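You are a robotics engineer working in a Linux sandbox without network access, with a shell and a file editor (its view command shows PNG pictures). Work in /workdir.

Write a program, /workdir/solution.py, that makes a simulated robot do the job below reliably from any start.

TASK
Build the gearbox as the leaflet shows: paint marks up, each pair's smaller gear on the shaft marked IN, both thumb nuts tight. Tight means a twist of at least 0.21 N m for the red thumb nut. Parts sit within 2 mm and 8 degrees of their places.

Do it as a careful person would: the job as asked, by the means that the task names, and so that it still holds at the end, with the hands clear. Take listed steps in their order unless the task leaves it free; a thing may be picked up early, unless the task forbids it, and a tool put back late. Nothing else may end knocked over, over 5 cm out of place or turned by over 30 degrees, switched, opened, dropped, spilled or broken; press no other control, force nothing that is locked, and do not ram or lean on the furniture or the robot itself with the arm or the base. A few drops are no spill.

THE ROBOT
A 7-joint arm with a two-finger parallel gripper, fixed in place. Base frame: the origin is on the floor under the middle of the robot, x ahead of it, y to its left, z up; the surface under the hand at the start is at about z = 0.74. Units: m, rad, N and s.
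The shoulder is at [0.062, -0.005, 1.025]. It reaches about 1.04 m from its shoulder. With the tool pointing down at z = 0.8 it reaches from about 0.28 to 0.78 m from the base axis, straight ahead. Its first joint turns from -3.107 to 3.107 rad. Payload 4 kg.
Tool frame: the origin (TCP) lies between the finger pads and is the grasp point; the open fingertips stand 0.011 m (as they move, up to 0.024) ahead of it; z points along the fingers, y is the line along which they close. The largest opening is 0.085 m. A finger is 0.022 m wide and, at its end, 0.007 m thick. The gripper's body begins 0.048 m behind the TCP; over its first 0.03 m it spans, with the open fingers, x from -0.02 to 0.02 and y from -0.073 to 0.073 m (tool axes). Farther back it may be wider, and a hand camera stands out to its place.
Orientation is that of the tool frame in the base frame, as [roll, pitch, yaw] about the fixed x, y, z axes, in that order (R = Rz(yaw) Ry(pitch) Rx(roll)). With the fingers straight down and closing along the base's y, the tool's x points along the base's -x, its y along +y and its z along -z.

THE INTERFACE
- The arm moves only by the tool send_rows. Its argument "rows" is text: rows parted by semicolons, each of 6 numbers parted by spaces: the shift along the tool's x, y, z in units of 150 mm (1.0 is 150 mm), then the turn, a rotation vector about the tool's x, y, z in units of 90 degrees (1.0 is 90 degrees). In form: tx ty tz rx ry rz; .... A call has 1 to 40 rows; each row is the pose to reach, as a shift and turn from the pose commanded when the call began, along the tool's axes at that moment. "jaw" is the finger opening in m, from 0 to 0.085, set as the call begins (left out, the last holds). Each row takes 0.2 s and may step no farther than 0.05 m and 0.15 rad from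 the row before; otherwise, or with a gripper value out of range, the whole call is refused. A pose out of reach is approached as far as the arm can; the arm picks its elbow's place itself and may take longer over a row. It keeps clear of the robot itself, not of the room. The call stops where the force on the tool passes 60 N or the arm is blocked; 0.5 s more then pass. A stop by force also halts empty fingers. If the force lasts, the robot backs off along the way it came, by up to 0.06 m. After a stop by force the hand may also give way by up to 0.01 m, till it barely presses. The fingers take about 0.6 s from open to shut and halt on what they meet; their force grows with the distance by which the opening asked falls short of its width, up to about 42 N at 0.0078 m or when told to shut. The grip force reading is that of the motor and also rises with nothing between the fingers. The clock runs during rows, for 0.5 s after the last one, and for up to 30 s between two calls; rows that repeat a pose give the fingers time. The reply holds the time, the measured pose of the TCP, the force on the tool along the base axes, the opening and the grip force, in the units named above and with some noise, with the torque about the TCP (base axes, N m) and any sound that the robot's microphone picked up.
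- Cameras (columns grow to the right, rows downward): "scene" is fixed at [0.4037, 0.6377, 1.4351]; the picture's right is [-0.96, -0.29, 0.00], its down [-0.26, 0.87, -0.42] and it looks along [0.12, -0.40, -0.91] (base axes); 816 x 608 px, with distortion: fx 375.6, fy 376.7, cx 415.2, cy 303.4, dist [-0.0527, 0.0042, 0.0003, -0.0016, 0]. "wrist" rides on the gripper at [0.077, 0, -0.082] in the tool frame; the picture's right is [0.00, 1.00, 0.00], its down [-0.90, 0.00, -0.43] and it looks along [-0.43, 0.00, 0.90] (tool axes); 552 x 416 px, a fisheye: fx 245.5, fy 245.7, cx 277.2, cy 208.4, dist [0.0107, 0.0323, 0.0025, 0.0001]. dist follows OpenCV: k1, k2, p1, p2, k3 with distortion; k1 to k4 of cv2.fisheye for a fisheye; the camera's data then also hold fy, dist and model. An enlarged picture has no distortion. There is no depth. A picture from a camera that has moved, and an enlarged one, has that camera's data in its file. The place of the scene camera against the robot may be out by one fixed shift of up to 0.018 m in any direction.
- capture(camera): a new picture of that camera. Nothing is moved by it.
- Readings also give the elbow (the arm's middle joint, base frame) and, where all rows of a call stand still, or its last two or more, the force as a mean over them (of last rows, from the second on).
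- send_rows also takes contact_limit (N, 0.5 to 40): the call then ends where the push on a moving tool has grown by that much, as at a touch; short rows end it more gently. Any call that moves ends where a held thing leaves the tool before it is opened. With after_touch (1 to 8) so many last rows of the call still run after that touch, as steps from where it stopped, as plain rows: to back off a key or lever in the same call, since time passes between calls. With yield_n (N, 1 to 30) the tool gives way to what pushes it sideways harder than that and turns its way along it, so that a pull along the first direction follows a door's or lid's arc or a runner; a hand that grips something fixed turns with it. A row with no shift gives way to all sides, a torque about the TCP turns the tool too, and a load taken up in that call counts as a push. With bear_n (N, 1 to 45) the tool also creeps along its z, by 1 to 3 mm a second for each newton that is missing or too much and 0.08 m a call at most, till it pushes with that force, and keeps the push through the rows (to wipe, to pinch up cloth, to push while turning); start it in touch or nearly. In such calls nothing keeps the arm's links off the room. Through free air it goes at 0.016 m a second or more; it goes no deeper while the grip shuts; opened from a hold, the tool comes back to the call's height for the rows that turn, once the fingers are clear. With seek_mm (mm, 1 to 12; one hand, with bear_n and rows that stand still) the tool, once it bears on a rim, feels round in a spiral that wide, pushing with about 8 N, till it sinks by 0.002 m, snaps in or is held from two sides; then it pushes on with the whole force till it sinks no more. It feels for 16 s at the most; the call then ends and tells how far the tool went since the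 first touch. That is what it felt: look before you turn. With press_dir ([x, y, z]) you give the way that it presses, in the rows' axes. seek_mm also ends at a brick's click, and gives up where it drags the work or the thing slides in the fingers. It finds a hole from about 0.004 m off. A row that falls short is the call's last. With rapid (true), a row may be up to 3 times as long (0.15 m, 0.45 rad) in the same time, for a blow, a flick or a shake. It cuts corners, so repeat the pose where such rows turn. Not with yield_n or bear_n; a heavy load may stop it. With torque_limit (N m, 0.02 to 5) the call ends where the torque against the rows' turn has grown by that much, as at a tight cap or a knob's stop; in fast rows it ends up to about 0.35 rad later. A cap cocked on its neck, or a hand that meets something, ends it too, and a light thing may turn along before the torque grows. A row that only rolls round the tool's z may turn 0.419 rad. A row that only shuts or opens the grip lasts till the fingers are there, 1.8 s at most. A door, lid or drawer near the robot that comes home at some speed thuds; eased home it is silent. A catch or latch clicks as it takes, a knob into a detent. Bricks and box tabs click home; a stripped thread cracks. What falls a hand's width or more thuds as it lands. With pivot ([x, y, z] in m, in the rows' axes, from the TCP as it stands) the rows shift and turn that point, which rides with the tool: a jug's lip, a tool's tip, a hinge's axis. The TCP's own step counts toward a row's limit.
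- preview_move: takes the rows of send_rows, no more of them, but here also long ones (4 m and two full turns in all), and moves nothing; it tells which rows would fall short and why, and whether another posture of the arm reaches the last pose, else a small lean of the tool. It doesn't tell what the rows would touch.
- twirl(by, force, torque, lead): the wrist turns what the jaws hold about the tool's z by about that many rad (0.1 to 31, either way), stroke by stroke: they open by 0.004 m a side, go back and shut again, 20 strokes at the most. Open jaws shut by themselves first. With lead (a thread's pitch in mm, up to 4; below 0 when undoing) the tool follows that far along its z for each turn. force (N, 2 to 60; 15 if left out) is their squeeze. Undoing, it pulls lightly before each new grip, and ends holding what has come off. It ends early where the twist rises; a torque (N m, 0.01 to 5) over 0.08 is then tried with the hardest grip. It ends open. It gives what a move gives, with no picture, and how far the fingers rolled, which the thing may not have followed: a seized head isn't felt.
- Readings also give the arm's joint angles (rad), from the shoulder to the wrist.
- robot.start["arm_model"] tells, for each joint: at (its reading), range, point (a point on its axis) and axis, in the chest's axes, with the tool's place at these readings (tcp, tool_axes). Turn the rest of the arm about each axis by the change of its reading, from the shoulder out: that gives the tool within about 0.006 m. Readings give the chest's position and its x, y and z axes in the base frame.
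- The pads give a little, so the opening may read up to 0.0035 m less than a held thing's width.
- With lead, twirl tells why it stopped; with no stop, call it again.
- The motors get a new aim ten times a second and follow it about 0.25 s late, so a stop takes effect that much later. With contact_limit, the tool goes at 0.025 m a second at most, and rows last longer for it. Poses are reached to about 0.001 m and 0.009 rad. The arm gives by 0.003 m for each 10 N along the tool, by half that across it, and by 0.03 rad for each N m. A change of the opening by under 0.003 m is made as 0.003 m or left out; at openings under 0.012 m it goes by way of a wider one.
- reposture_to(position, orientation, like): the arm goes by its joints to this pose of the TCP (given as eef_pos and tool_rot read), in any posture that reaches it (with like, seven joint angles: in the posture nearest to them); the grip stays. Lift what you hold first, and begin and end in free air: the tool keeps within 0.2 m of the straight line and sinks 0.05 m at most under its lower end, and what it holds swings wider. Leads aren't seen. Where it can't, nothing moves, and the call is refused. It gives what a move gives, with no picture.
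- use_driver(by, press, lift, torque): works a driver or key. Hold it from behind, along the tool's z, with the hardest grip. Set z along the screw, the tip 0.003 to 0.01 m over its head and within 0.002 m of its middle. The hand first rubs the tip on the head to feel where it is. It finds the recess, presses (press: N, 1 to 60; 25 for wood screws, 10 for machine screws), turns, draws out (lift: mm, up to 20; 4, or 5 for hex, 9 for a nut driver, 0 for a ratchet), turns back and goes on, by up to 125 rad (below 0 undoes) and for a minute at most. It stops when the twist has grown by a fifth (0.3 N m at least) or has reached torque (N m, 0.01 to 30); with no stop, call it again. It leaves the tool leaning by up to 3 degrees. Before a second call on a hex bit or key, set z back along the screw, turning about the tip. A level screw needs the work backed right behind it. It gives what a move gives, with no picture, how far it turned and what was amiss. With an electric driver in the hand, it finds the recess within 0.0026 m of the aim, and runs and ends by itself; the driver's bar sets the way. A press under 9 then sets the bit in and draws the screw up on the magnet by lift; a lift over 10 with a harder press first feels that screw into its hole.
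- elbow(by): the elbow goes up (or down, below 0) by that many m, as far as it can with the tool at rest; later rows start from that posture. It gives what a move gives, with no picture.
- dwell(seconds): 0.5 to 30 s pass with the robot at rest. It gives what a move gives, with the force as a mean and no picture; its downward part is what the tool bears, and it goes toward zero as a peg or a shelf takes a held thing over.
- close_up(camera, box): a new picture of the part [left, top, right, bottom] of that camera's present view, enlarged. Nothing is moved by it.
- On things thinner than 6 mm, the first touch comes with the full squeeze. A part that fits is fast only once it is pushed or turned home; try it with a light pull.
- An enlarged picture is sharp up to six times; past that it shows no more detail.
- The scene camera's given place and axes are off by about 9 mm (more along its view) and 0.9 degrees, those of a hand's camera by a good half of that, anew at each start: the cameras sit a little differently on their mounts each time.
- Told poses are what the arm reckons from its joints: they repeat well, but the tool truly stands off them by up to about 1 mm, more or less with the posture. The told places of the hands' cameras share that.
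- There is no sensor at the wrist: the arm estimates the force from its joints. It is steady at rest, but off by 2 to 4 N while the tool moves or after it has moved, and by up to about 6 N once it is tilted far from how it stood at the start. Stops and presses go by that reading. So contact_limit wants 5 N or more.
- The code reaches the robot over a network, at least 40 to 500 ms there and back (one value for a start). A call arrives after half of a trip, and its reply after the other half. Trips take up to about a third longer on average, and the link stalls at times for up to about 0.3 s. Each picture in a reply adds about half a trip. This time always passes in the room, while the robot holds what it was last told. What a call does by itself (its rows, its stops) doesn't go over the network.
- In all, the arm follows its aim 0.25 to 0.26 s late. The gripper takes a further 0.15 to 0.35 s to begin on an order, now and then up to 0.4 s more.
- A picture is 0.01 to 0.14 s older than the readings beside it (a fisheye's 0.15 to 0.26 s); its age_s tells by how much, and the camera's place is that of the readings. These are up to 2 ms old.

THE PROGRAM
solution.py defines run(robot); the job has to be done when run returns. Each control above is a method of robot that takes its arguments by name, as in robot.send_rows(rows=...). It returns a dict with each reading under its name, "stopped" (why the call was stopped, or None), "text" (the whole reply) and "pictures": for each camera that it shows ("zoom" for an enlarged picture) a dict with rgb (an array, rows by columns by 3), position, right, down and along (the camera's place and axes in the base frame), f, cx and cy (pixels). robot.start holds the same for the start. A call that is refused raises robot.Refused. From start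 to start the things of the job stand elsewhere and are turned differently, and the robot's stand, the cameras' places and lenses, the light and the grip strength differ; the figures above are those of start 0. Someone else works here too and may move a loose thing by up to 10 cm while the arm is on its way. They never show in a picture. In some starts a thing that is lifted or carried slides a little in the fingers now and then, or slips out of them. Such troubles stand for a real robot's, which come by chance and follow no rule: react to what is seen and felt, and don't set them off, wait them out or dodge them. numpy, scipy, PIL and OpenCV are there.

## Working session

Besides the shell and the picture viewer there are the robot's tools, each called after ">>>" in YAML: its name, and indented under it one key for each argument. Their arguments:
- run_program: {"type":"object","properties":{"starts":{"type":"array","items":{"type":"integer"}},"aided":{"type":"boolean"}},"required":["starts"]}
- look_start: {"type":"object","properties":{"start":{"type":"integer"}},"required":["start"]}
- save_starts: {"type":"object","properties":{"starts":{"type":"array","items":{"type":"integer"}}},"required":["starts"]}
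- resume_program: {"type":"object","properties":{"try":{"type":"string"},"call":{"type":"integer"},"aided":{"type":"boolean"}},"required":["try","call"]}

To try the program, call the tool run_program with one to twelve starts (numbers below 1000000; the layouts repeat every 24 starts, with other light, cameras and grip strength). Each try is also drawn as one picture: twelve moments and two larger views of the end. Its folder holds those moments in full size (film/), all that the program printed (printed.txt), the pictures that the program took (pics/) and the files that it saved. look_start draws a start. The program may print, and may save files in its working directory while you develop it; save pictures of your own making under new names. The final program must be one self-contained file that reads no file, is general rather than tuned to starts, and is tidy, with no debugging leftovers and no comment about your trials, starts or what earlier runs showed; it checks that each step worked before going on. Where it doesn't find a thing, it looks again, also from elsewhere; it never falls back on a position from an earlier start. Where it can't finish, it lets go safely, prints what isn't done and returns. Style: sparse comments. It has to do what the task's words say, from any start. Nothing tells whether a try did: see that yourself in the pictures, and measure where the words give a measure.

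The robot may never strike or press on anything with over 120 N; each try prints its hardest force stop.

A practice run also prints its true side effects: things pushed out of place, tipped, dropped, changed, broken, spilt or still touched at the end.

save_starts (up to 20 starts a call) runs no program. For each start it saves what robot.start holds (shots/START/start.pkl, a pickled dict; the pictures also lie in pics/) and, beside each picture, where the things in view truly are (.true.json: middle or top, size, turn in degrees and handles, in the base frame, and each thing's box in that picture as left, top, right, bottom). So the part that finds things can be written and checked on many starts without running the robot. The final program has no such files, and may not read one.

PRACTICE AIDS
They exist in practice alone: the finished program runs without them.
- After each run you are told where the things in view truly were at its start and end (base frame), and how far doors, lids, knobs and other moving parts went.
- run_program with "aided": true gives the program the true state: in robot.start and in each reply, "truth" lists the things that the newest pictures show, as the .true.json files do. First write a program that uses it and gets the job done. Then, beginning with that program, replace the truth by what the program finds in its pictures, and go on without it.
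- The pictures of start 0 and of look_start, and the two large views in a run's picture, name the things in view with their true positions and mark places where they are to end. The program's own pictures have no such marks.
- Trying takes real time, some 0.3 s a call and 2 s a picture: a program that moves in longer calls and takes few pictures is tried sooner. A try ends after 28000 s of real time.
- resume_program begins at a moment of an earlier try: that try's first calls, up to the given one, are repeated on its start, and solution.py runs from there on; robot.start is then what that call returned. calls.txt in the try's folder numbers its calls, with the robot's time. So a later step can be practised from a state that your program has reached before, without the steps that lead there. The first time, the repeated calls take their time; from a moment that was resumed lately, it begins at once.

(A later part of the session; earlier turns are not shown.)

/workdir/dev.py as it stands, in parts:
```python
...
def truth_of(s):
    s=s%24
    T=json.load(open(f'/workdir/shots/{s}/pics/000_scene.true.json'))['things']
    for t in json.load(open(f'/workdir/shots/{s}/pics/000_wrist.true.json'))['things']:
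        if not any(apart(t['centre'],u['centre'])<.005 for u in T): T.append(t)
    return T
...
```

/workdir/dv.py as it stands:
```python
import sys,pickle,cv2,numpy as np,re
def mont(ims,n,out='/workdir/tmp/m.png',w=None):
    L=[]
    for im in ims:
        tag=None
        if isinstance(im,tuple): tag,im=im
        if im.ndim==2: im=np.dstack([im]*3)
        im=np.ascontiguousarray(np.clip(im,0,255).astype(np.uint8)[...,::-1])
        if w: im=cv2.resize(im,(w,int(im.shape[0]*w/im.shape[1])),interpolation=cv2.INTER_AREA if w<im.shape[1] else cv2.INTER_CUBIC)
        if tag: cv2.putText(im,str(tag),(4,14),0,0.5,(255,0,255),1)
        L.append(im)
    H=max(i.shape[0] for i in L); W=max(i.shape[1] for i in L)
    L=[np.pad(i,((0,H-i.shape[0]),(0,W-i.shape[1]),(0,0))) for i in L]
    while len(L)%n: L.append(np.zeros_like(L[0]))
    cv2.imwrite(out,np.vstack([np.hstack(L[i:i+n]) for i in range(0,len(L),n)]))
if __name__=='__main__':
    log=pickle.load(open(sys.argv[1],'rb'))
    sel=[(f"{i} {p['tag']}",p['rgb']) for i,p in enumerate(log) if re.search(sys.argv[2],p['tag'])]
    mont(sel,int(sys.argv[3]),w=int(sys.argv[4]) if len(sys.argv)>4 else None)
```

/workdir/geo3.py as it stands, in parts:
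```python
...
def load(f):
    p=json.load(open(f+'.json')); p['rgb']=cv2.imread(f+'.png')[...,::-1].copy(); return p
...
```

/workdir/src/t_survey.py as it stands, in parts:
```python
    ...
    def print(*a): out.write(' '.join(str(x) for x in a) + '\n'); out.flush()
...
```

```bash
cd /workdir; cat src/d_job.py
```

```text
# ---------------------------------------------------------------- the job

CALIBRATION_VIEWS = [(-0.03, -0.06, 0.20, 150, 0), (0, -0.11, 0.18, 90, 0), (0.03, -0.06, 0.20, 20, 0),
                     (-0.03, -0.05, 0.22, 0, -0.15), (0.04, -0.07, 0.20, -20, 0.3), (0, -0.08, 0.26, 70, 0.2)]
NEAR_CELLS = [(-0.2, -0.24), (-0.42, -0.24), (-0.42, -0.03), (-0.38, 0.18), (-0.2, 0.1), (-0.2, -0.06),
              (0.2, -0.06), (0.24, 0.12), (0.42, 0.12), (0.42, -0.08), (0.28, -0.2)]
FAR_CELLS = [(0, -0.2), (0, 0.05), (-0.62, -0.24), (-0.62, 0), (-0.56, 0.22), (-0.3, 0.36), (0.3, 0.34),
             (0.6, 0.15), (0.6, -0.08), (0.46, -0.28), (-0.3, -0.38)]
HAND = np.array([[x, y, -0.04] for x in (-0.02, 0.02) for y in (-0.065, 0, 0.065)]
                + [[0.1, y, -0.07] for y in (-0.025, 0.025)])
MAX_SWING = 2.3


@dataclass(eq=False)
class Sighting:
    kind: Kind
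    place: np.ndarray
    score: float
    eye: np.ndarray
    confirmed: bool = False


class Job:
    def __init__(self, robot):
        self.arm = Arm(robot)
        self.box = None
        self.sightings = []
        self.plate = (None, 0.0)

    # ------------------------------------------------------------ finding things

    def unfold(self):
        """Brings the arm into a posture with the elbow up and the wrist untwisted."""
        arm = self.arm
        arm.line(arm.aim.at(1.06))
        bearing = azimuth(arm.aim.p)
        place = at_height(SHOULDER + 0.47 * toward(bearing), 1.06)
        arm.travel(Pose(place, pointing_down(bearing)))
        arm.special('reposture_to', position=list(place), orientation=[math.pi, 0, bearing],
                    like=[bearing, 0.37, 0, 1.4, 0, 1.35, 0])

    def find_end_plate(self):
        for distance, bearing in product((0.58, 0.4), (0.5, 0, 1, -0.5, -1)):
            centre = at_height(SHOULDER + distance * toward(bearing), TABLE)
            box, score = find_squares(self.arm.look_down(centre, 0.42, 0.27), centre, 0.3)
            trace('squares', score)
            if score > 0.45:
                return box
        raise Trouble('the end plate was not found')

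    def calibrate(self):
        """Looks at the end plate from several sides, to learn its place and the error of the camera's mount."""
        arm, guess = self.arm, self.find_end_plate()
        views, fits = [], []
        for x, y, z, heading, lean in CALIBRATION_VIEWS:
            arm.over(reachable(Pose(guess([x, y, z]), pointing_down(guess.yaw + math.radians(heading)) @ turn(lean * Y))))
            views.append(arm.zoom(guess(BOX_CORNERS), 0.01))
            fits.append(fit_end_plate(views[-1], guess))
        fits = [edges for edges in fits if edges]
        if len(fits) < 3:
            return False
        arm.mount, box, error = solve_mount(fits, guess)
        for reach in (2.5 * MM, MM):
            for view in views:
                view.eye = view.told.nudged(arm.mount)
            arm.mount, box, error = solve_mount([Edges(v, box, end_plate_outline(v, box), reach) for v in views], box)
        self.box = level(box.p, box.yaw)
        trace('mount', arm.mount, box.p, math.degrees(box.yaw), box.tilt, error, len(fits))
        return error < 0.8

    def scan(self, point, aside=0.0):
        """Notes the loose parts round a point."""
        view = self.arm.look_down(point, 0.4, 0.165, aside)
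        plate = find_plate(view, at_height(point, TABLE + 0.024), 0.22)
        if plate[1] > max(self.plate[1], 0.45):
            self.plate = plate
        for centre in ring_centres(view, at_height(point, TABLE + 0.014), 0.22)[:25]:
            if (np.abs(self.box.local(centre)[:2]) < [0.11, 0.06]).all():
                continue
            found = identify(view, centre)
            if not found or found[2] < 0.6:
                continue
            new = Sighting(found[0], found[1].p, found[2], view.eye.p)
            for old in [old for old in self.sightings if apart(old.place, new.place) < 6 * MM]:
                self.sightings.remove(old)
                new.confirmed |= old.kind is new.kind and (old.confirmed or apart(old.eye, new.eye) > 0.05)
            self.sightings.append(new)

    def candidates(self, kind):
        loose = [s for s in self.sightings if s.kind is kind and not self.on_plate(s.place)]
        return sorted(loose, key=lambda s: -s.score - 0.3 * s.confirmed)

    def on_plate(self, place):
        plate = self.plate[0]
        return plate is not None and (np.abs(plate.local(place)[:2]) < PLATE_HALF).all()

    def search(self, found):
        for x, y in NEAR_CELLS + FAR_CELLS:
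            if found():
                return
            self.scan(self.box([x, y, 0]))

    def locate(self, kind):
        """A loose part of this kind, with a close picture of it from above."""
        for _ in range(8):
            self.search(lambda: self.candidates(kind))
            if not self.candidates(kind):
                break
            part = self.candidates(kind)[0]
            if not part.confirmed:
                # A drawing on the leaflet does not keep its place when seen from elsewhere.
                sides = np.cross(Z, toward(azimuth(part.place)))
                self.scan(part.place, -math.copysign(0.06, (part.eye - part.place) @ sides))
                self.sightings = [s for s in self.sightings if s is not part]
                continue
            view = self.arm.look_down(part.place, 0.285, 0.07)
            for centre in ring_centres(view, at_height(part.place, TABLE + 0.014), 0.05)[:4]:
                found = identify(view, centre)
                if found and found[0] is kind and found[2] > 0.5:
                    part.place = found[1].p
                    return part, view
            trace('not there', kind.name, part.place)
            self.sightings.remove(part)
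            self.scan(part.place)
        raise Trouble(f'no {kind.name} was found')

    # ------------------------------------------------------------ picking up

    def crowding(self, tool):
        """How near the hand comes to the gearbox and to the leaflet behind it."""
        x, y, _ = self.box.local(tool(HAND)).T
        to_rods = np.hypot(np.maximum(np.abs(x) - 0.1, 0), y)
        into_leaflet = np.minimum(y - 0.11, 0.26 - np.abs(x))
        return np.maximum(0.04 - to_rods, 0).max() / 0.01 + np.maximum(into_leaflet, 0).max() / 0.03

    def grasps(self, view, kind, top):
        """Tool poses that take the part by its sides, the best first."""
        opening = 2 * kind.radius + 10 * MM
        ground = plane_grid(level(top - 4 * MM * Z), 0.06, 0.06, MM / 2)
        edges = edge_map(view, ground)
        options = []
        for swing in np.radians(np.arange(-130, 131, 10)):
            heading = azimuth(top) + swing
            for lean in np.arange(0, 0.9, 0.02):
                tool = ring_grasp(kind, top, heading, lean)
                if stretch(tool.p + 0.035 * Z, tool.R) < ARM_SPAN:
                    break
            else:
                continue
            x, y, _ = np.moveaxis(level(top, heading).local(ground), -1, 0)
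            fingers = (np.abs(x - 6 * MM * math.sin(lean)) < 0.014) & (np.abs(np.abs(y) - opening / 2 - 4 * MM) < 7 * MM)
            options.append((8 * edges[fingers].mean() + 2 * lean + 0.1 * abs(swing) + self.crowding(tool), heading, lean))
        return sorted(options)

    def pick(self, kind):
        """Takes up a part; gives its pose in the tool's frame, or None."""
        arm = self.arm
        part, above = self.locate(kind)
        blocked = []
        for cost, heading, lean in self.grasps(above, kind, part.place):
            if any(abs(math.sin(heading - other)) < 0.3 for other in blocked):
                continue
            tool = ring_grasp(kind, part.place, heading, lean)
            trace('grasp', kind.name, part.place, cost, math.degrees(wrap(heading - azimuth(part.place))), lean)
            arm.over(tool.moved(0.035 * Z), jaw=2 * kind.radius + 10 * MM)
            pose, share = fit_loose([above, arm.zoom(part.place, kind.radius + 6 * MM)], kind, part.place)
            trace(' fit', pose.p, turn_of(pose.R), share)
            if share < 0.4:
                return None
            tool = ring_grasp(kind, pose.p, heading, lean)
            arm.line(tool.moved(0.018 * Z))
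            down = arm.line(tool, 4 * MM, contact_limit=8) or arm.pose.p[2] < tool.p[2] + 2 * MM
            trace(' down', down, (arm.pose.p - tool.p) / MM, arm.reply['stopped'], arm.force)
            if down:
                break
            blocked.append(heading)
            arm.rise(tool.p[2] + 0.035)
            if len(blocked) == 3:
                return None
        else:
            return None
        arm.wait(jaw=0.0)
        trace(' shut', arm.opening, arm.reply['finger_force'], arm.force)
        if not arm.holds(2 * kind.radius):
            arm.wait(jaw=2 * kind.radius + 10 * MM)
            return None
        self.sightings.remove(part)
        grip = arm.pose.inverse() @ level(pose.p, heading)
        return Pose(grip.p * [1, 0, 1], grip.R)

    # ------------------------------------------------------------ putting on

    def rod(self, x, z):
        return self.box([x, 0, z])

    def upright(self, x, z):
        """The pose of a part on the rod at x, with its top at that height over the base."""
        return level(self.rod(x, z), self.box.yaw)

    def line_up(self, kind, grip, x):
        """Brings the held part next to the rod's top and measures both; gives the part's pose in the hand."""
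        arm, top = self.arm, rod_top(x)
        wait = self.upright(x - kind.radius - 4 * MM, top + kind.height + 0.012)
        arm.over(wait @ grip.inverse())
        if not arm.holds(2 * kind.radius):
            return None
        view = arm.zoom([wait.p, self.rod(x, top)], 0.02)
        held, share = fit_held(view, kind, view.tool @ grip)
        box, found = fit([view], self.box, lambda v, b: rod_outline(v, b, x), (2 * MM, 1.2 * MM), (0.01, 0.01, 0, 0, 0, 0))
        new = view.tool.inverse() @ held
        trace(' held', (new.p - grip.p) / MM, turn_of(grip.R.T @ new.R), share, 'rod', self.box.local(box.p) / MM, share_of(found, box))
        if share_of(found, box) > 0.55:
            self.box = self.box.moved(0.6 * (box.p - self.box.p))
        # A tip of a few degrees is within the fit's noise.
        return Pose(new.p, grip.R if abs(turn_of(grip.R.T @ new.R)[1]) < 0.07 else new.R)

    def thread(self, kind, grip, x, low, force):
        """Lowers the held part onto a rod, as far as the palm allows, and lets go; tells whether it is on."""
        arm, top = self.arm, rod_top(x)
        for miss in (0, 1.5 * MM, -1.5 * MM):
            grip = self.line_up(kind, grip, x)
            if grip is None:
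                return False
            deepest = top + 0.012 - grip.inverse()(PALM)[:, 2].min()
            above, below = (self.upright(x + miss, z) @ grip.inverse() for z in (top + kind.height + 4 * MM, max(low, deepest)))
            arm.line(above)
            arm.line(below, 3 * MM, contact_limit=force)
            part = self.box.local((arm.pose @ grip).p)
            trace(' lowered', (part - [x, 0, top]) / MM, (arm.pose.p - below.p) / MM, arm.reply['stopped'], arm.force)
            if not arm.holds(2 * kind.radius):
                return False
            if part[2] - kind.height < top - 4.5 * MM:
                arm.wait(2, jaw=2 * kind.radius + 10 * MM)
                return True
            arm.line(above.moved(0.01 * Z))
        raise Trouble(f'the {kind.name} does not go on')

    def excess(self, kind, x, seat):
        """How far the part on this rod stands over its seat, or None if it is not seen there."""
        for side in (0.7, -0.7):
            heading = self.box.yaw + side
            place = self.rod(x, SHAFT_TOP + 0.05) + 0.025 * toward(heading)
            self.arm.over(Pose(place, pointing_down(heading)), place[2])
            view = self.arm.zoom(self.rod(x, seat + 4 * MM), kind.radius + 0.012)
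            poses = [level(self.rod(x, seat + rise), heading) for rise in np.arange(-4, 16, 0.5) * MM]
            outline = kind.outline()
            outline = outline[outline[:, 1, 0] > -0.6]
            pose, score = clearest([view], [p for pose in poses for p in shifted(pose, 0.4 * MM, 0.4 * MM)], outline, 0.4 * MM)
            trace(' seat', kind.name, (self.box.local(pose.p) - [x, 0, seat]) / MM, score)
            if score > 0.45:
                return self.box.local(pose.p)[2] - seat
        return None

    def put_on(self, kind, x, low, force=14):
        for _ in range(6):
            grip = self.pick(kind)
            if grip and self.thread(kind, grip, x, low, force):
                return
            trace('AGAIN', kind.name, self.arm.opening)
            if grip:
                self.recover()
        raise Trouble(f'the {kind.name} could not be put on')

    def recover(self):
        """Looks for what slipped out of the fingers."""
        place = self.arm.pose.p
        self.arm.rise(SAFE, jaw=0.085)
        self.scan(place)

    def stack(self, kind, x, seat, clearance):
        self.put_on(kind, x, seat + clearance)
        excess = self.excess(kind, x, seat)
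        if excess is None or excess > 2 * MM:
            trace('NOT SEATED', kind.name, excess)

    def press_bearing(self, x):
        arm = self.arm
        self.put_on(BEARING, x, PLATE_TOP + BEARING.height + MM)
        for force in (20, 35):
            press = Pose(self.rod(x, BEARING_TOP + tip_length(0.018)), pointing_down(self.box.yaw))
            arm.over(press.moved(0.014 * Z), press.p[2] + 0.025, jaw=0.018)
            arm.line(press.moved(-0.012 * Z), 1.5 * MM, contact_limit=force)
            felt = arm.pose.p[2] - press.p[2]
            trace(' pressed', felt / MM, arm.force, arm.opening, arm.reply['stopped'])
            arm.line(press.moved(0.02 * Z))
            excess = self.excess(BEARING, x, BEARING_TOP)
            if abs(felt) < 1.5 * MM:
                return
        raise Trouble('a ball bearing is not home')

    def twist(self, jaw, steps):
        """The mean twist at the wrist over a few small steps of tightening."""
        arm, twists = self.arm, []
        arm.wait(jaw=jaw)
        for _ in range(steps):
            arm.roll(0.03)
            twists.append(arm.reply['moment'][2])
        trace(' twists', np.array(twists))
        return np.mean(twists[2:])

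    def tighten_nut(self, x):
        arm, opening = self.arm, 2 * NUT.radius + 10 * MM
        self.put_on(NUT, x, PLATE_TOP + NUT.height, force=6)
        seat = PLATE_TOP + NUT.height
        for _ in range(8):
            excess = self.excess(NUT, x, seat)
            if excess is None:
                raise Trouble('a thumb nut is not on its stud')
            tool = ring_grasp(NUT, self.rod(x, seat + max(excess, 0)), self.box.yaw, 0)
            arm.over(tool.moved(0.015 * Z), tool.p[2] + 0.03, jaw=opening)
            arm.line(tool, 3 * MM, contact_limit=8)
            wrist = arm.reply['joint angles'][6]
            arm.special('twirl', by=22, lead=1.0, torque=0.3, force=20)
            stopped = arm.reply['stopped']
            trace(' twirl', stopped, arm.reply['fingers rolled'], (arm.pose.p - tool.p) / MM, arm.reply['joint angles'][6] - wrist)
            arm.roll(arm.reply['joint angles'][6] - wrist)
            if stopped:
                arm.line(ring_grasp(NUT, self.rod(x, seat), self.box.yaw, 0), MM, contact_limit=8)
                idle = self.twist(opening, 8)
                twist = self.twist(0.0, 9) - idle
                arm.wait(jaw=opening)
                trace(' twist', twist, idle)
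                if twist > 0.3 and (self.excess(NUT, x, seat) or 0) < 1.5 * MM:
                    return
        raise Trouble('a thumb nut is not tight')

    # ------------------------------------------------------------ the bearing plate

    def locate_plate(self):
        for _ in range(4):
            self.search(lambda: self.plate[0] is not None)
            if self.plate[0] is None:
                break
            place, self.plate = self.plate[0].p, (None, 0.0)
            views = [self.arm.look_down(place, 0.32, 0.115, aside) for aside in (-0.07, 0.07)]
            plate, score = find_plate(views[1], place, 0.05)
            if score > 0.45:
                poses = [level(slid(views[1], plate.p, z), plate.yaw) for z in TABLE + np.arange(10, 40) * MM]
                plate, _ = clearest(views, poses, PLATE_HOLES[:80], MM)
                plate, found = fit(views, plate, PLATE_OUTLINE, (4 * MM, 3 * MM, 2 * MM, MM), (0.02, 0.02, 0.02, 0.3, 0.3, 0.3))
                trace('plate', plate.p, turn_of(level(plate.p, plate.yaw).R.T @ plate.R), math.degrees(plate.yaw), score, share_of(found, plate))
                if share_of(found, plate) > 0.5:
                    self.plate = (plate, score)
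                    return plate, views[1]
            self.scan(place)
        raise Trouble('the bearing plate was not found')

    def plate_grasps(self, view, plate):
        ground = plane_grid(plate.moved(-6 * MM * Z), 0.08, 0.05, MM / 2)
        edges, (x, y, _) = edge_map(view, ground), np.moveaxis(plate.local(ground), -1, 0)
        options = []
        for end in (plate, plate.nudged([0, 0, 0, 0, 0, math.pi])):
            swing = abs(wrap(end.yaw - azimuth(end.p)))
            for along in np.arange(-50, 51, 10) * MM if swing < MAX_SWING else []:
                middle = plate.local(end(along * X))[0]
                clutter = edges[(np.abs(x - middle) < 0.014) & (np.abs(np.abs(y) - 0.033) < 7 * MM)].mean()
                for lean, roll in product(np.arange(0, 0.8, 0.05), np.arange(-0.45, 0.46, 0.05)):
                    tool = plate_grasp(end, along, lean, roll)
                    if stretch(tool.p + 0.035 * Z, tool.R) < ARM_SPAN:
                        cost = 3 * clutter + 30 * abs(along) + lean + 5 * abs(roll) + 0.1 * swing + self.crowding(tool)
                        options.append((cost, end, (along, lean, roll)))
        return sorted(options, key=lambda option: option[0])

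    def pick_plate(self):
        arm = self.arm
        plate, view = self.locate_plate()
        options = self.plate_grasps(view, plate)
        if not options:
            raise Trouble('the bearing plate is out of reach')
        cost, plate, (along, lean, roll) = options[0]
        trace('plate grasp', cost, along, lean, roll)
        tool = plate_grasp(plate, along, lean, roll)
        arm.over(tool.moved(0.035 * Z), jaw=0.056)
        view = arm.zoom(plate([[-0.035, 0, 0], [0.09, 0, 0]]), 0.02)
        plate, found = fit([view], plate, PLATE_OUTLINE, (2 * MM, MM), (0.01, 0.01, 0.0003, 0.001, 0.001, 0.05))
        trace(' refit', plate.p, share_of(found, plate))
        if share_of(found, plate) < 0.35:
            return None
        tool = plate_grasp(plate, along, lean, roll)
        arm.line(tool.moved(0.018 * Z))
        down = arm.line(tool, 4 * MM, contact_limit=8) or arm.pose.p[2] < tool.p[2] + 3 * MM
        trace(' down', down, (arm.pose.p - tool.p) / MM, arm.reply['stopped'], arm.force)
        if not down:
            return None
        arm.wait(jaw=0.0)
        trace(' shut', arm.opening, arm.force)
        if not arm.holds(2 * PLATE_HALF[1]):
            arm.wait(jaw=0.056)
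            return None
        self.plate = (None, 0.0)
        grip = arm.pose.inverse() @ plate
        return Pose(grip.p * [1, 0, 1], turn(-lean * Y) @ pointing_down(0))

    def fit_plate(self, grip):
        arm = self.arm
        wait = level(self.box([0, -0.036, SHAFT_TOP + PLATE_THICK + 0.015]), self.box.yaw)
        arm.over(wait @ grip.inverse(), SAFE + 0.02)
        trace(' carried', arm.opening, arm.reply['stopped'], arm.force)
        if not arm.holds(2 * PLATE_HALF[1]):
            return False
        view = arm.zoom([wait([-0.035, 0, 0]), wait([0.09, 0, 0]), self.rod(-SHAFT_X, SHAFT_TOP), self.rod(PILLAR_X, STUD_TOP)], 0.015)
        guess = view.tool @ grip
        poses = [guess.nudged([x, 0, z, 0, pitch, 0]) for x in np.arange(-8, 8.1, 0.8) * MM for z in (-2 * MM, 0, 2 * MM)
                 for pitch in np.arange(-0.2, 0.21, 0.02)]
        plate, score = clearest([view], poses, PLATE_OUTLINE[::2], 0.8 * MM)
        plate, found = fit([view], plate, PLATE_OUTLINE, (2 * MM, MM, 0.7 * MM), (0.01, 0.01, 0.002, 0.005, 0.05, 0.05))
        box, rods = fit([view], self.box, lambda v, b: np.concatenate([rod_outline(v, b, x) for x in (-SHAFT_X, SHAFT_X, PILLAR_X)]),
                        (2 * MM, 1.2 * MM), (0.01, 0.01, 0, 0, 0, 0.002))
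        new = view.tool.inverse() @ plate
        trace(' held', (new.p - grip.p) / MM, turn_of(grip.R.T @ new.R), score, share_of(found, plate), 'rods', self.box.local(box.p) / MM, box.yaw - self.box.yaw, share_of(rods, box))
        grip = new
        home = level(box([0, 0, PLATE_TOP]), box.yaw)
        above = home.moved((SHAFT_TOP - PILLAR_TOP + 4 * MM) * Z) @ grip.inverse()
        arm.send(straight(arm.aim, above.moved(8 * MM * Z), 0.02) + [above])
        trace(' above', home.local((arm.pose @ grip).p) / MM, turn_of(home.R.T @ (arm.pose @ grip).R), arm.force)
        arm.line(home.moved(-2 * MM * Z) @ grip.inverse(), 3 * MM, contact_limit=12)
        trace(' lowered', home.local((arm.pose @ grip).p) / MM, turn_of(home.R.T @ (arm.pose @ grip).R), arm.reply['stopped'], arm.force)
        arm.wait(2, jaw=0.056)
        self.arm.over(Pose(self.box([0.0, -0.045, SHAFT_TOP + 0.13]), pointing_down(self.box.yaw + 1.4)))
        view = arm.zoom(home([[-0.1, 0, 0], [0.1, 0, 0]]), 0.02)
        plate, found = fit([view], home, PLATE_OUTLINE, (2 * MM, MM), (0.01, 0.01, 0.01, 0.05, 0.05, 0.05))
        trace(' plate seat', home.local(plate.p) / MM, turn_of(home.R.T @ plate.R), share_of(found, plate))
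        return True

    def mount_plate(self):
        for _ in range(5):
            grip = self.pick_plate()
            if grip and self.fit_plate(grip):
                return
            trace('AGAIN plate')
            if grip:
                self.recover()
        raise Trouble('the bearing plate is not on its pillars')

    def survey(self):
        for x, y in NEAR_CELLS:
            self.scan(self.box([x, y, 0]))
        for s in self.sightings: trace('seen', s.kind.name, s.place, s.score, s.confirmed)
        trace('plate', self.plate[0] and self.plate[0].p, self.plate[1])

    def run(self):
        self.unfold()
        if not (self.calibrate() or self.calibrate()):
            raise Trouble('the end plate could not be measured')
        self.survey()
        seat = FLOOR
        for first, second in [(BUSH, BUSH)] + PAIRS + [(SPACER, SPACER)]:
            seat += first.height
            self.stack(first, -SHAFT_X, seat, 2 * MM)
            self.stack(second, SHAFT_X, seat, (10 if second.teeth else 2) * MM)
        self.mount_plate()
        for x in (-SHAFT_X, SHAFT_X):
            self.press_bearing(x)
        for x in (-PILLAR_X, PILLAR_X):
            self.tighten_nut(x)
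        self.arm.rise(1.05)
        trace('DONE')


def run(robot):
    job = Job(robot)
    try:
        job.run()
    except Trouble as trouble:
        print('Not done:', trouble)
        trace('TROUBLE', trouble)
```

```bash
cd /workdir; cat src/z_debug.py dev.py pc.py; ls runs
```

```text
_out = open('out.txt', 'w')
_count = [0]
def trace(*a):
    def f(x):
        if isinstance(x, np.ndarray): return np.array2string(x, precision=4 if np.abs(x).max() < 1.5 else 1, suppress_small=True)
        if isinstance(x, (float, np.floating)): return f'{x:.4g}'
        return str(x)
    _out.write(f'[{_count[0]}] ' + ' '.join(f(x) for x in a) + '\n'); _out.flush()
class _Proxy:
    def __init__(self, robot):
        self._r = robot
        self.start = robot.start
        if 'wrist' not in robot.start.get('pictures', {}) or 'eef_pos' not in robot.start:
            self.start = dict(robot.dwell(seconds=0.5)); self.start['pictures'] = robot.capture(camera='wrist')['pictures']; _count[0] += 2
    def __getattr__(self, n):
        v = getattr(self._r, n)
        if n in ('start', 'Refused'): return v
        def call(**k):
            r = v(**k); _count[0] += 1
            if r.get('stopped') and not k.get('contact_limit'): trace('STOP', n, r['stopped'])
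            t = r.get('text', '')
            for line in t.split('\n'):
                if 'sound' in line.lower() or 'heard' in line.lower(): trace('SOUND', line)
            return r
        return call
_run = run
def run(robot):
    _run(_Proxy(robot))
import glob,pickle,sys,json,os
for f in sorted(glob.glob('/workdir/src/[a-m]_*.py')): exec(compile(open(f).read(),f,'exec'))
from dv import mont
np.set_printoptions(precision=4,suppress=True,linewidth=160)
def dots(view,P,im=None,col=(255,0,0),r=0):
    im=view.image.astype(np.uint8).copy() if im is None else im
    for u,v in view.pixels(np.atleast_2d(P)):
        if 0<=u<im.shape[1]-1 and 0<=v<im.shape[0]-1: cv2.circle(im,(int(round(u)),int(round(v))),r,col,-1)
    return im
def loadpic(f):
    f=f[:-4] if f.endswith('.png') else f
    p=json.load(open(f+'.json')); p['rgb']=cv2.imread(f+'.png')[...,::-1].copy(); return p
def loadlog(d):
    log=pickle.load(open(f'/workdir/runs/{d}/log.pkl','rb'))
    c=[p for p in log if p['tag']=='cal_result'][0]
    return log,c['mount'],Pose(c['p'],c['R'])
def truth_of(s):
    s=s%24
    T=json.load(open(f'/workdir/shots/{s}/pics/000_scene.true.json'))['things']
    for t in json.load(open(f'/workdir/shots/{s}/pics/000_wrist.true.json'))['things']:
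        if not any(apart(t['centre'],u['centre'])<.005 for u in T): T.append(t)
    return T
def trace(*a): print(*a)
# pc.py run ncols width call call ... : pictures by call number
import sys,cv2,glob
from dv import mont
def pics(d):
    fs=sorted(glob.glob(f'/workdir/runs/{d}/pics/*.png'),key=lambda f:int(f.split('/')[-1].split('_')[0]))
    calls=[int(l.split()[0]) for l in open(f'/workdir/runs/{d}/calls.txt') if l.split()[-1] in('close_up','capture')]
    return dict(zip(calls[::-1],fs[::-1]))
if __name__=='__main__':
    ims=[]
    for a in sys.argv[3:]:
        if 'start' in a: P=pics(a); continue
        if '-' in a: lo,hi=map(int,a.split('-')); cs=[c for c in sorted(P) if lo<=c<=hi]
        else: cs=[max(c for c in P if c<=int(a))]
        ims+=[(c,cv2.imread(P[c])[...,::-1]) for c in cs]
    mont(ims,int(sys.argv[1]),w=int(sys.argv[2]))
003_start1
004_start1
005_start1
006_start1
006_start7
007_start1
007_start17
008_start17
009_start0
009_start12
009_start2
010_start0
010_start3
011_start0
012_start0
013_start0
014_start0
015_start0
016_start0
017_start1
017_start12
017_start2
017_start5
```

View /workdir/start0/pics/000_scene.png

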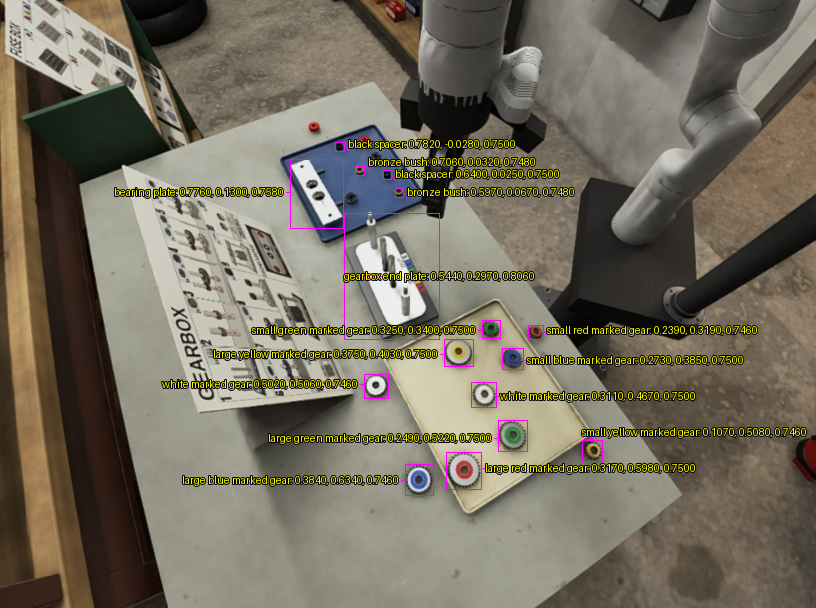

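```bash
cd /workdir; ls runs/017_start1 runs/017_start1/film | head -40; cat runs/017_start1/out.txt | tail -40; python3 -c "
import json
T=json.load(open('shots/1/pics/000_scene.true.json'))
print(T.keys())
for t in T['things']: print(t)
"; cat src/t_h.py; cat dv.py
```

```text
runs/017_start1:
calls.txt
film
film.png
out.txt
pics
printed.txt
solution.py

runs/017_start1/film:
00_0s.png
01_30s.png
02_60s.png
03_87s.png
04_113s.png
05_141s.png
06_177s.png
07_225s.png
08_278s.png
09_350s.png
10_441s.png
11_531s.png
[159]  held [ 1.6  0.1 -0.9] [ 0.0039  0.0191 -0.    ] 0.9306 rod [ 0.258 -0.074  0.   ] 0.7679
[161]  lowered [  0.2  -0.1 -44.6] [ 0.1011 -0.1954  0.2226] None [ 0.7 -1.3 -1.2]
[164]  seat large green gear [ 0.5636 -0.0482  1.5   ] 0.8445
[166] grasp small blue gear [0.2163 0.3251 0.754 ] 0.1064 -20 0
[168]  fit [0.2169 0.3244 0.752 ] [-0.0379  0.0185 -0.    ] 0.7188
[170]  down True [ 0.1359 -0.0271 -0.1734] None [ 0.6  1.1 -0.9]
[171]  shut 0.0387 26.7 [ 0.6  1.  -1. ]
[173]  held [-1.1  0.2  1.9] [-0.0042 -0.0018  0.    ] 0.7708 rod [-0.0134 -0.1316  0.    ] 0.8393
[175]  lowered [ -1.2   0.6 -49.2] [-0.4711  1.3375  0.3289] None [-0.1  2.2  0. ]
[178]  seat small blue gear [-0.3 -0.3 -2. ] 0.778
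[180] grasp large blue gear [0.4043 0.4881 0.754 ] 0.1052 0 0
[182]  fit [0.4047 0.4879 0.7561] [-0.003   0.0407  0.    ] 0.6806
[184]  down True [-0.6084 -0.3069 -0.7138] None [ 0.9 -0.3 -0.2]
[185]  shut 0.046 26.9 [ 0.8 -0.2 -0.1]
[187]  held [0.4467 0.1211 0.4252] [-0.0034  0.0308  0.0001] 0.875 rod [0.1976 0.0509 0.    ] 0.8393
[189]  lowered [ -0.1  -0.  -41.5] [-0.0477  0.0254  0.0447] None [ 0.9  0.2 -2.3]
[192]  seat large blue gear [ 0.5636 -0.0482  1.5   ] 0.8629
[194] grasp white gear [0.2253 0.6018 0.754 ] 0.1129 0 0
[196]  fit [0.2251 0.6018 0.7503] [-0.0048  0.0021 -0.    ] 0.6875
[198]  down True [-0.3325 -0.0953 -0.8615] None [-0.8  0.  -0.4]
[199]  shut 0.0429 26.9 [-0.9  0.2 -0.5]
[201]  held [-0.0642  0.0858 -0.3688] [-0.0022  0.0079  0.    ] 0.8229 rod [-0.1227  0.0351  0.    ] 0.7857
[203]  lowered [ -0.3   0.6 -37.8] [ 0.2197  0.6434 -0.2993] None [ 0.4 -0.7 -1.3]
[206]  seat white gear [-0.3 -0.3 -1.5] 0.8149
[208] grasp white gear [0.4978 0.4221 0.754 ] 2.063 90 0
[210]  fit [0.4984 0.4221 0.7553] [0.0798 0.045  0.0013] 0.7083
[212]  down True [1.4 1.8 4.4] None [-0.1 -0.8  6.6]
[213]  shut 0.0192 26.7 [ 1.8  0.1 11. ]
[214] AGAIN white gear 0.0536
[216] grasp white gear [0.5013 0.4251 0.754 ] 1.569 -90 0
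[218]  fit [0.5012 0.4252 0.7561] [-0.0001  0.0218  0.    ] 0.8854
[220]  down True [ 0.1756  0.1813 -0.3689] None [ 0.4 -0.4 -1.2]
[221]  shut 0.0463 27 [ 2.2 -1.8  1.5]
[222] AGAIN white gear 0.0536
[224] grasp white gear [0.4998 0.4236 0.754 ] 1.479 90 0
[226]  fit [0.4999 0.4234 0.7556] [0.0926 0.0257 0.0012] 0.6875
[228]  down True [-0.5792 -0.0017 -0.3277] None [-0.2  1.  -0.5]
[229]  shut 0.046 26.9 [0.4 2.1 1.4]
[230] AGAIN white gear 0
[278] TROUBLE no white gear was found
dict_keys(['time_s', 'things'])
{'name': 'gearbox end plate', 'centre': [0.569, 0.261, 0.806], 'size': [0.22, 0.12, 0.132], 'yaw': -45.0, 'tilt': 0, 'foot_top_z': [0.74, 0.872], 'box': [258, 229, 365, 307]}
{'name': 'bronze bush', 'centre': [0.633, 0.032, 0.748], 'size': [0.02, 0.02, 0.009], 'yaw': -45.0, 'tilt': 0, 'foot_top_z': [0.744, 0.753], 'box': [375, 326, 386, 336]}
{'name': 'bronze bush', 'centre': [0.67, 0.055, 0.748], 'size': [0.02, 0.02, 0.009], 'yaw': -112.0, 'tilt': 0, 'foot_top_z': [0.744, 0.753], 'box': [387, 313, 396, 322]}
{'name': 'small red marked gear', 'centre': [0.291, 0.337, 0.75], 'size': [0.028, 0.028, 0.012], 'yaw': 131.0, 'tilt': 0, 'foot_top_z': [0.744, 0.756], 'box': [175, 296, 189, 306]}
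{'name': 'large red marked gear', 'centre': [0.341, 0.553, 0.75], 'size': [0.057, 0.057, 0.012], 'yaw': -45.0, 'tilt': 0, 'foot_top_z': [0.744, 0.756], 'box': [183, 244, 206, 258]}
{'name': 'small yellow marked gear', 'centre': [0.262, 0.426, 0.75], 'size': [0.032, 0.032, 0.012], 'yaw': 9.0, 'tilt': 0, 'foot_top_z': [0.744, 0.756], 'box': [158, 279, 173, 289]}
{'name': 'large yellow marked gear', 'centre': [0.41, 0.368, 0.75], 'size': [0.053, 0.053, 0.012], 'yaw': -45.0, 'tilt': 0, 'foot_top_z': [0.744, 0.756], 'box': [222, 271, 247, 287]}
{'name': 'small green marked gear', 'centre': [0.361, 0.304, 0.75], 'size': [0.035, 0.035, 0.012], 'yaw': -45.0, 'tilt': 0, 'foot_top_z': [0.744, 0.756], 'box': [208, 294, 226, 305]}
{'name': 'large green marked gear', 'centre': [0.163, 0.39, 0.746], 'size': [0.05, 0.05, 0.012], 'yaw': -98.0, 'tilt': 0, 'foot_top_z': [0.74, 0.752], 'box': [106, 299, 132, 317]}
{'name': 'small blue marked gear', 'centre': [0.217, 0.326, 0.746], 'size': [0.039, 0.039, 0.012], 'yaw': -25.0, 'tilt': 0, 'foot_top_z': [0.74, 0.752], 'box': [136, 309, 157, 324]}
{'name': 'large blue marked gear', 'centre': [0.404, 0.489, 0.75], 'size': [0.046, 0.046, 0.012], 'yaw': -45.0, 'tilt': 0, 'foot_top_z': [0.744, 0.756], 'box': [214, 250, 233, 261]}
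{'name': 'white marked gear', 'centre': [0.225, 0.603, 0.746], 'size': [0.043, 0.042, 0.012], 'yaw': -148.0, 'tilt': 0, 'foot_top_z': [0.74, 0.752], 'box': [137, 249, 156, 261]}
{'name': 'white marked gear', 'centre': [0.499, 0.424, 0.75], 'size': [0.043, 0.042, 0.012], 'yaw': 148.0, 'tilt': 0, 'foot_top_z': [0.744, 0.756], 'box': [257, 252, 274, 263]}
{'name': 'black spacer', 'centre': [0.675, -0.01, 0.75], 'size': [0.019, 0.019, 0.012], 'yaw': -45.0, 'tilt': 0, 'foot_top_z': [0.744, 0.756], 'box': [405, 330, 414, 341]}
{'name': 'black spacer', 'centre': [0.769, -0.033, 0.75], 'size': [0.019, 0.019, 0.012], 'yaw': -45.0, 'tilt': 0, 'foot_top_z': [0.744, 0.756], 'box': [450, 321, 460, 332]}
{'name': 'bearing plate', 'centre': [0.855, 0.128, 0.758], 'size': [0.196, 0.044, 0.012], 'yaw': 44.0, 'tilt': 7, 'foot_top_z': [0.74, 0.776], 'box': [427, 252, 462, 295]}

def brief(r): return ' | '.join(l for l in r['text'].split('\n') if not l.startswith(('elbow', 'chest', 'joint', 'tool_rot', 'eef', 'contact', 'truth')))[:330]
def _run(robot):
    job = Job(robot); arm = job.arm
    def nut():
        r = robot.close_up(camera='wrist', box=[200, 230, 350, 380])
        return [t['yaw'] for t in r.get('truth', []) if 'nut' in t['name'] and t['centre'][2] > .8]
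    base = arm.aim.moved(-3 * MM * Z)
    arm.line(base)
    seq = np.arange(0.03, 0.91, 0.03)
    for jaw in (0.04, 0.04, 0.0, 0.0):
        arm.wait(2, jaw=0.04)
        arm.line(Pose(base.p, base.R @ turn(-0.1 * Z))); arm.line(base)
        arm.wait(3, jaw=jaw)
        M = [arm.reply['moment'][2]]; N = [nut()]
        for i, a in enumerate(seq):
            arm.send([Pose(base.p, base.R @ turn(a * Z))])
            M.append(arm.reply['moment'][2])
            if jaw == 0 and i % 5 == 4: N.append(nut())
        trace(jaw, ' '.join(f'{m*100:.0f}' for m in M), N, arm.opening)
    arm.wait(2, jaw=0.04); arm.line(base)
    for k in range(2):
        arm.special('twirl', by=1.5, lead=1.0, torque=1.0, force=60)
        trace('twirl', brief(arm.reply), nut())
import sys,pickle,cv2,numpy as np,re
def mont(ims,n,out='/workdir/tmp/m.png',w=None):
    L=[]
    for im in ims:
        tag=None
        if isinstance(im,tuple): tag,im=im
        if im.ndim==2: im=np.dstack([im]*3)
        im=np.ascontiguousarray(np.clip(im,0,255).astype(np.uint8)[...,::-1])
        if w: im=cv2.resize(im,(w,int(im.shape[0]*w/im.shape[1])),interpolation=cv2.INTER_AREA if w<im.shape[1] else cv2.INTER_CUBIC)
        if tag: cv2.putText(im,str(tag),(4,14),0,0.5,(255,0,255),1)
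        L.append(im)
    H=max(i.shape[0] for i in L); W=max(i.shape[1] for i in L)
    L=[np.pad(i,((0,H-i.shape[0]),(0,W-i.shape[1]),(0,0))) for i in L]
    while len(L)%n: L.append(np.zeros_like(L[0]))
    cv2.imwrite(out,np.vstack([np.hstack(L[i:i+n]) for i in range(0,len(L),n)]))
if __name__=='__main__':
    log=pickle.load(open(sys.argv[1],'rb'))
    sel=[(f"{i} {p['tag']}",p['rgb']) for i,p in enumerate(log) if re.search(sys.argv[2],p['tag'])]
    mont(sel,int(sys.argv[3]),w=int(sys.argv[4]) if len(sys.argv)>4 else None)
```

```bash
cd /workdir; grep -v seen runs/017_start12/out.txt | head -20; cat runs/017_start12/printed.txt | head; sed -n 36,52p runs/017_start12/calls.txt | cut -c1-200; python3 - <<'E'
from dev import *
for s in range(24):
    T=truth_of(s)
    b=[t for t in T if 'end plate' in t['name']]
    p=[t for t in T if 'bearing plate' in t['name']]
    print(s,[(t['centre'][:2],t['yaw']) for t in b],[(t['centre'],t['yaw'],t['tilt']) for t in p], sorted(set(t['name'] for t in T if not any(k in t['name'] for k in ('gear','bush','spacer','plate')))))
E
python3 pc.py 4 400 017_start1 208 210 216 218 017_start12 39 41 43-50
```

```text
[5] squares 0.7107
[17] mount [-0.0024 -0.0006 -0.0054  0.0105 -0.0028  0.0041] [0.6514 0.3241 0.7532] -57.01 0.001476 0.4373 5
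[39] plate [0.8934 0.1534 0.764 ] 0.9109
[41] grasp bronze bush [0.6874 0.0841 0.751 ] 0.0848 -20 0
[43]  fit [0.6882 0.0847 0.7547] [-0.0015  0.0096 -0.    ] 0.8333
[45]  down True [-0.5272 -0.1201 -0.0312] None [ 1.6  0.4 -1.6]
[46]  shut 0.0196 29 [ 0.8 -0.1 -1.6]
[47] STOP send_rows stopped in row 5: the held thing left the tool; the commanded pose is now the measured one
[47] AGAIN bronze bush 0
[54] grasp bronze bush [0.7338 0.1314 0.751 ] 0.09208 -10 0
[56]  fit [0.7338 0.1305 0.7542] [ 0.0019 -0.0053  0.    ] 0.7604
[58]  down True [-0.3882 -0.4054 -0.7373] None [ 0.4  1.2 -0.9]
[59]  shut 0.02 28.8 [0.9 0.3 0. ]
[61]  held [ 1.   0.1 -1.8] [-0.0053 -0.0142 -0.    ] 0.8854 rod [0.2182 0.0024 0.    ] 0.8214
[63]  lowered [  0.6  -0.  -50. ] [ 0.2718 -0.4454  0.5927] None [ 2.6 -3.3 -0.6]
[66]  seat bronze bush [0.3 0.3 1.5] 0.7728
[110] TROUBLE no bronze bush was found
Not done: no bronze bush was found
36 69.4 s send_rows
37 69.7 s close_up
38 73.0 s send_rows
39 73.2 s close_up
40 76.3 s send_rows
41 76.6 s close_up
42 80.1 s send_rows
43 80.3 s close_up
44 81.4 s send_rows
45 83.2 s send_rows
46 84.5 s send_rows
47 86.1 s send_rows
48 87.6 s send_rows
49 90.2 s send_rows
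50 90.5 s close_up
51 93.4 s send_rows
52 93.7 s close_up
0 [([0.544, 0.297], -50.0)] [([0.776, 0.13, 0.758], -44.0, 0)] []
1 [([0.569, 0.261], -45.0)] [([0.855, 0.128, 0.758], 44.0, 7)] []
2 [([0.483, 0.301], -47.0)] [([0.749, 0.169, 0.755], -44.0, 21)] []
3 [([0.555, 0.369], -50.0)] [([0.771, 0.184, 0.758], -45.0, 0)] []
4 [([0.613, 0.303], -47.0)] [([0.841, 0.113, 0.758], -45.0, 0)] []
5 [([0.597, 0.352], -52.0)] [([0.806, 0.149, 0.758], -45.0, 0)] []
6 [([0.527, 0.342], -59.0)] [([0.752, 0.215, 0.76], -136.0, 8)] []
7 [([0.469, 0.289], -36.0)] [([0.73, 0.151, 0.76], -145.0, 6)] []
8 [([0.519, 0.325], -51.0)] [([0.773, 0.177, 0.76], 56.0, 6)] []
9 [([0.628, 0.244], -47.0)] [([0.841, 0.042, 0.758], -45.0, 0)] []
10 [([0.476, 0.358], -38.0)] [([0.7, 0.184, 0.758], -45.0, 0)] []
11 [([0.551, 0.302], -48.0)] [([0.803, 0.183, 0.758], -127.0, 7)] []
12 [([0.652, 0.324], -57.0)] [([0.893, 0.153, 0.759], -136.0, 5)] []
13 [([0.546, 0.289], -47.0)] [([0.771, 0.113, 0.758], -45.0, 0)] []
14 [([0.578, 0.264], -41.0)] [([0.855, 0.108, 0.76], -100.0, 9)] ['small ball bearing']
15 [([0.621, 0.367], -52.0)] [([0.857, 0.216, 0.76], -37.0, 4)] []
16 [([0.563, 0.375], -56.0)] [([0.771, 0.184, 0.758], -45.0, 0)] []
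17 [([0.556, 0.37], -43.0)] [([0.838, 0.231, 0.757], -122.0, 6)] []
18 [([0.598, 0.346], -33.0)] [([0.836, 0.159, 0.759], 149.0, 2)] []
19 [([0.498, 0.305], -39.0)] [([0.7, 0.113, 0.758], -45.0, 0)] []
20 [([0.589, 0.329], -44.0)] [([0.806, 0.149, 0.758], -45.0, 0)] []
21 [([0.605, 0.269], -55.0)] [([0.806, 0.078, 0.758], -45.0, 0)] []
22 [([0.647, 0.236], -49.0)] [([0.861, 0.065, 0.759], -82.0, 1)] []
23 [([0.625, 0.224], -38.0)] [([0.899, 0.1, 0.757], 31.0, 6)] []
```

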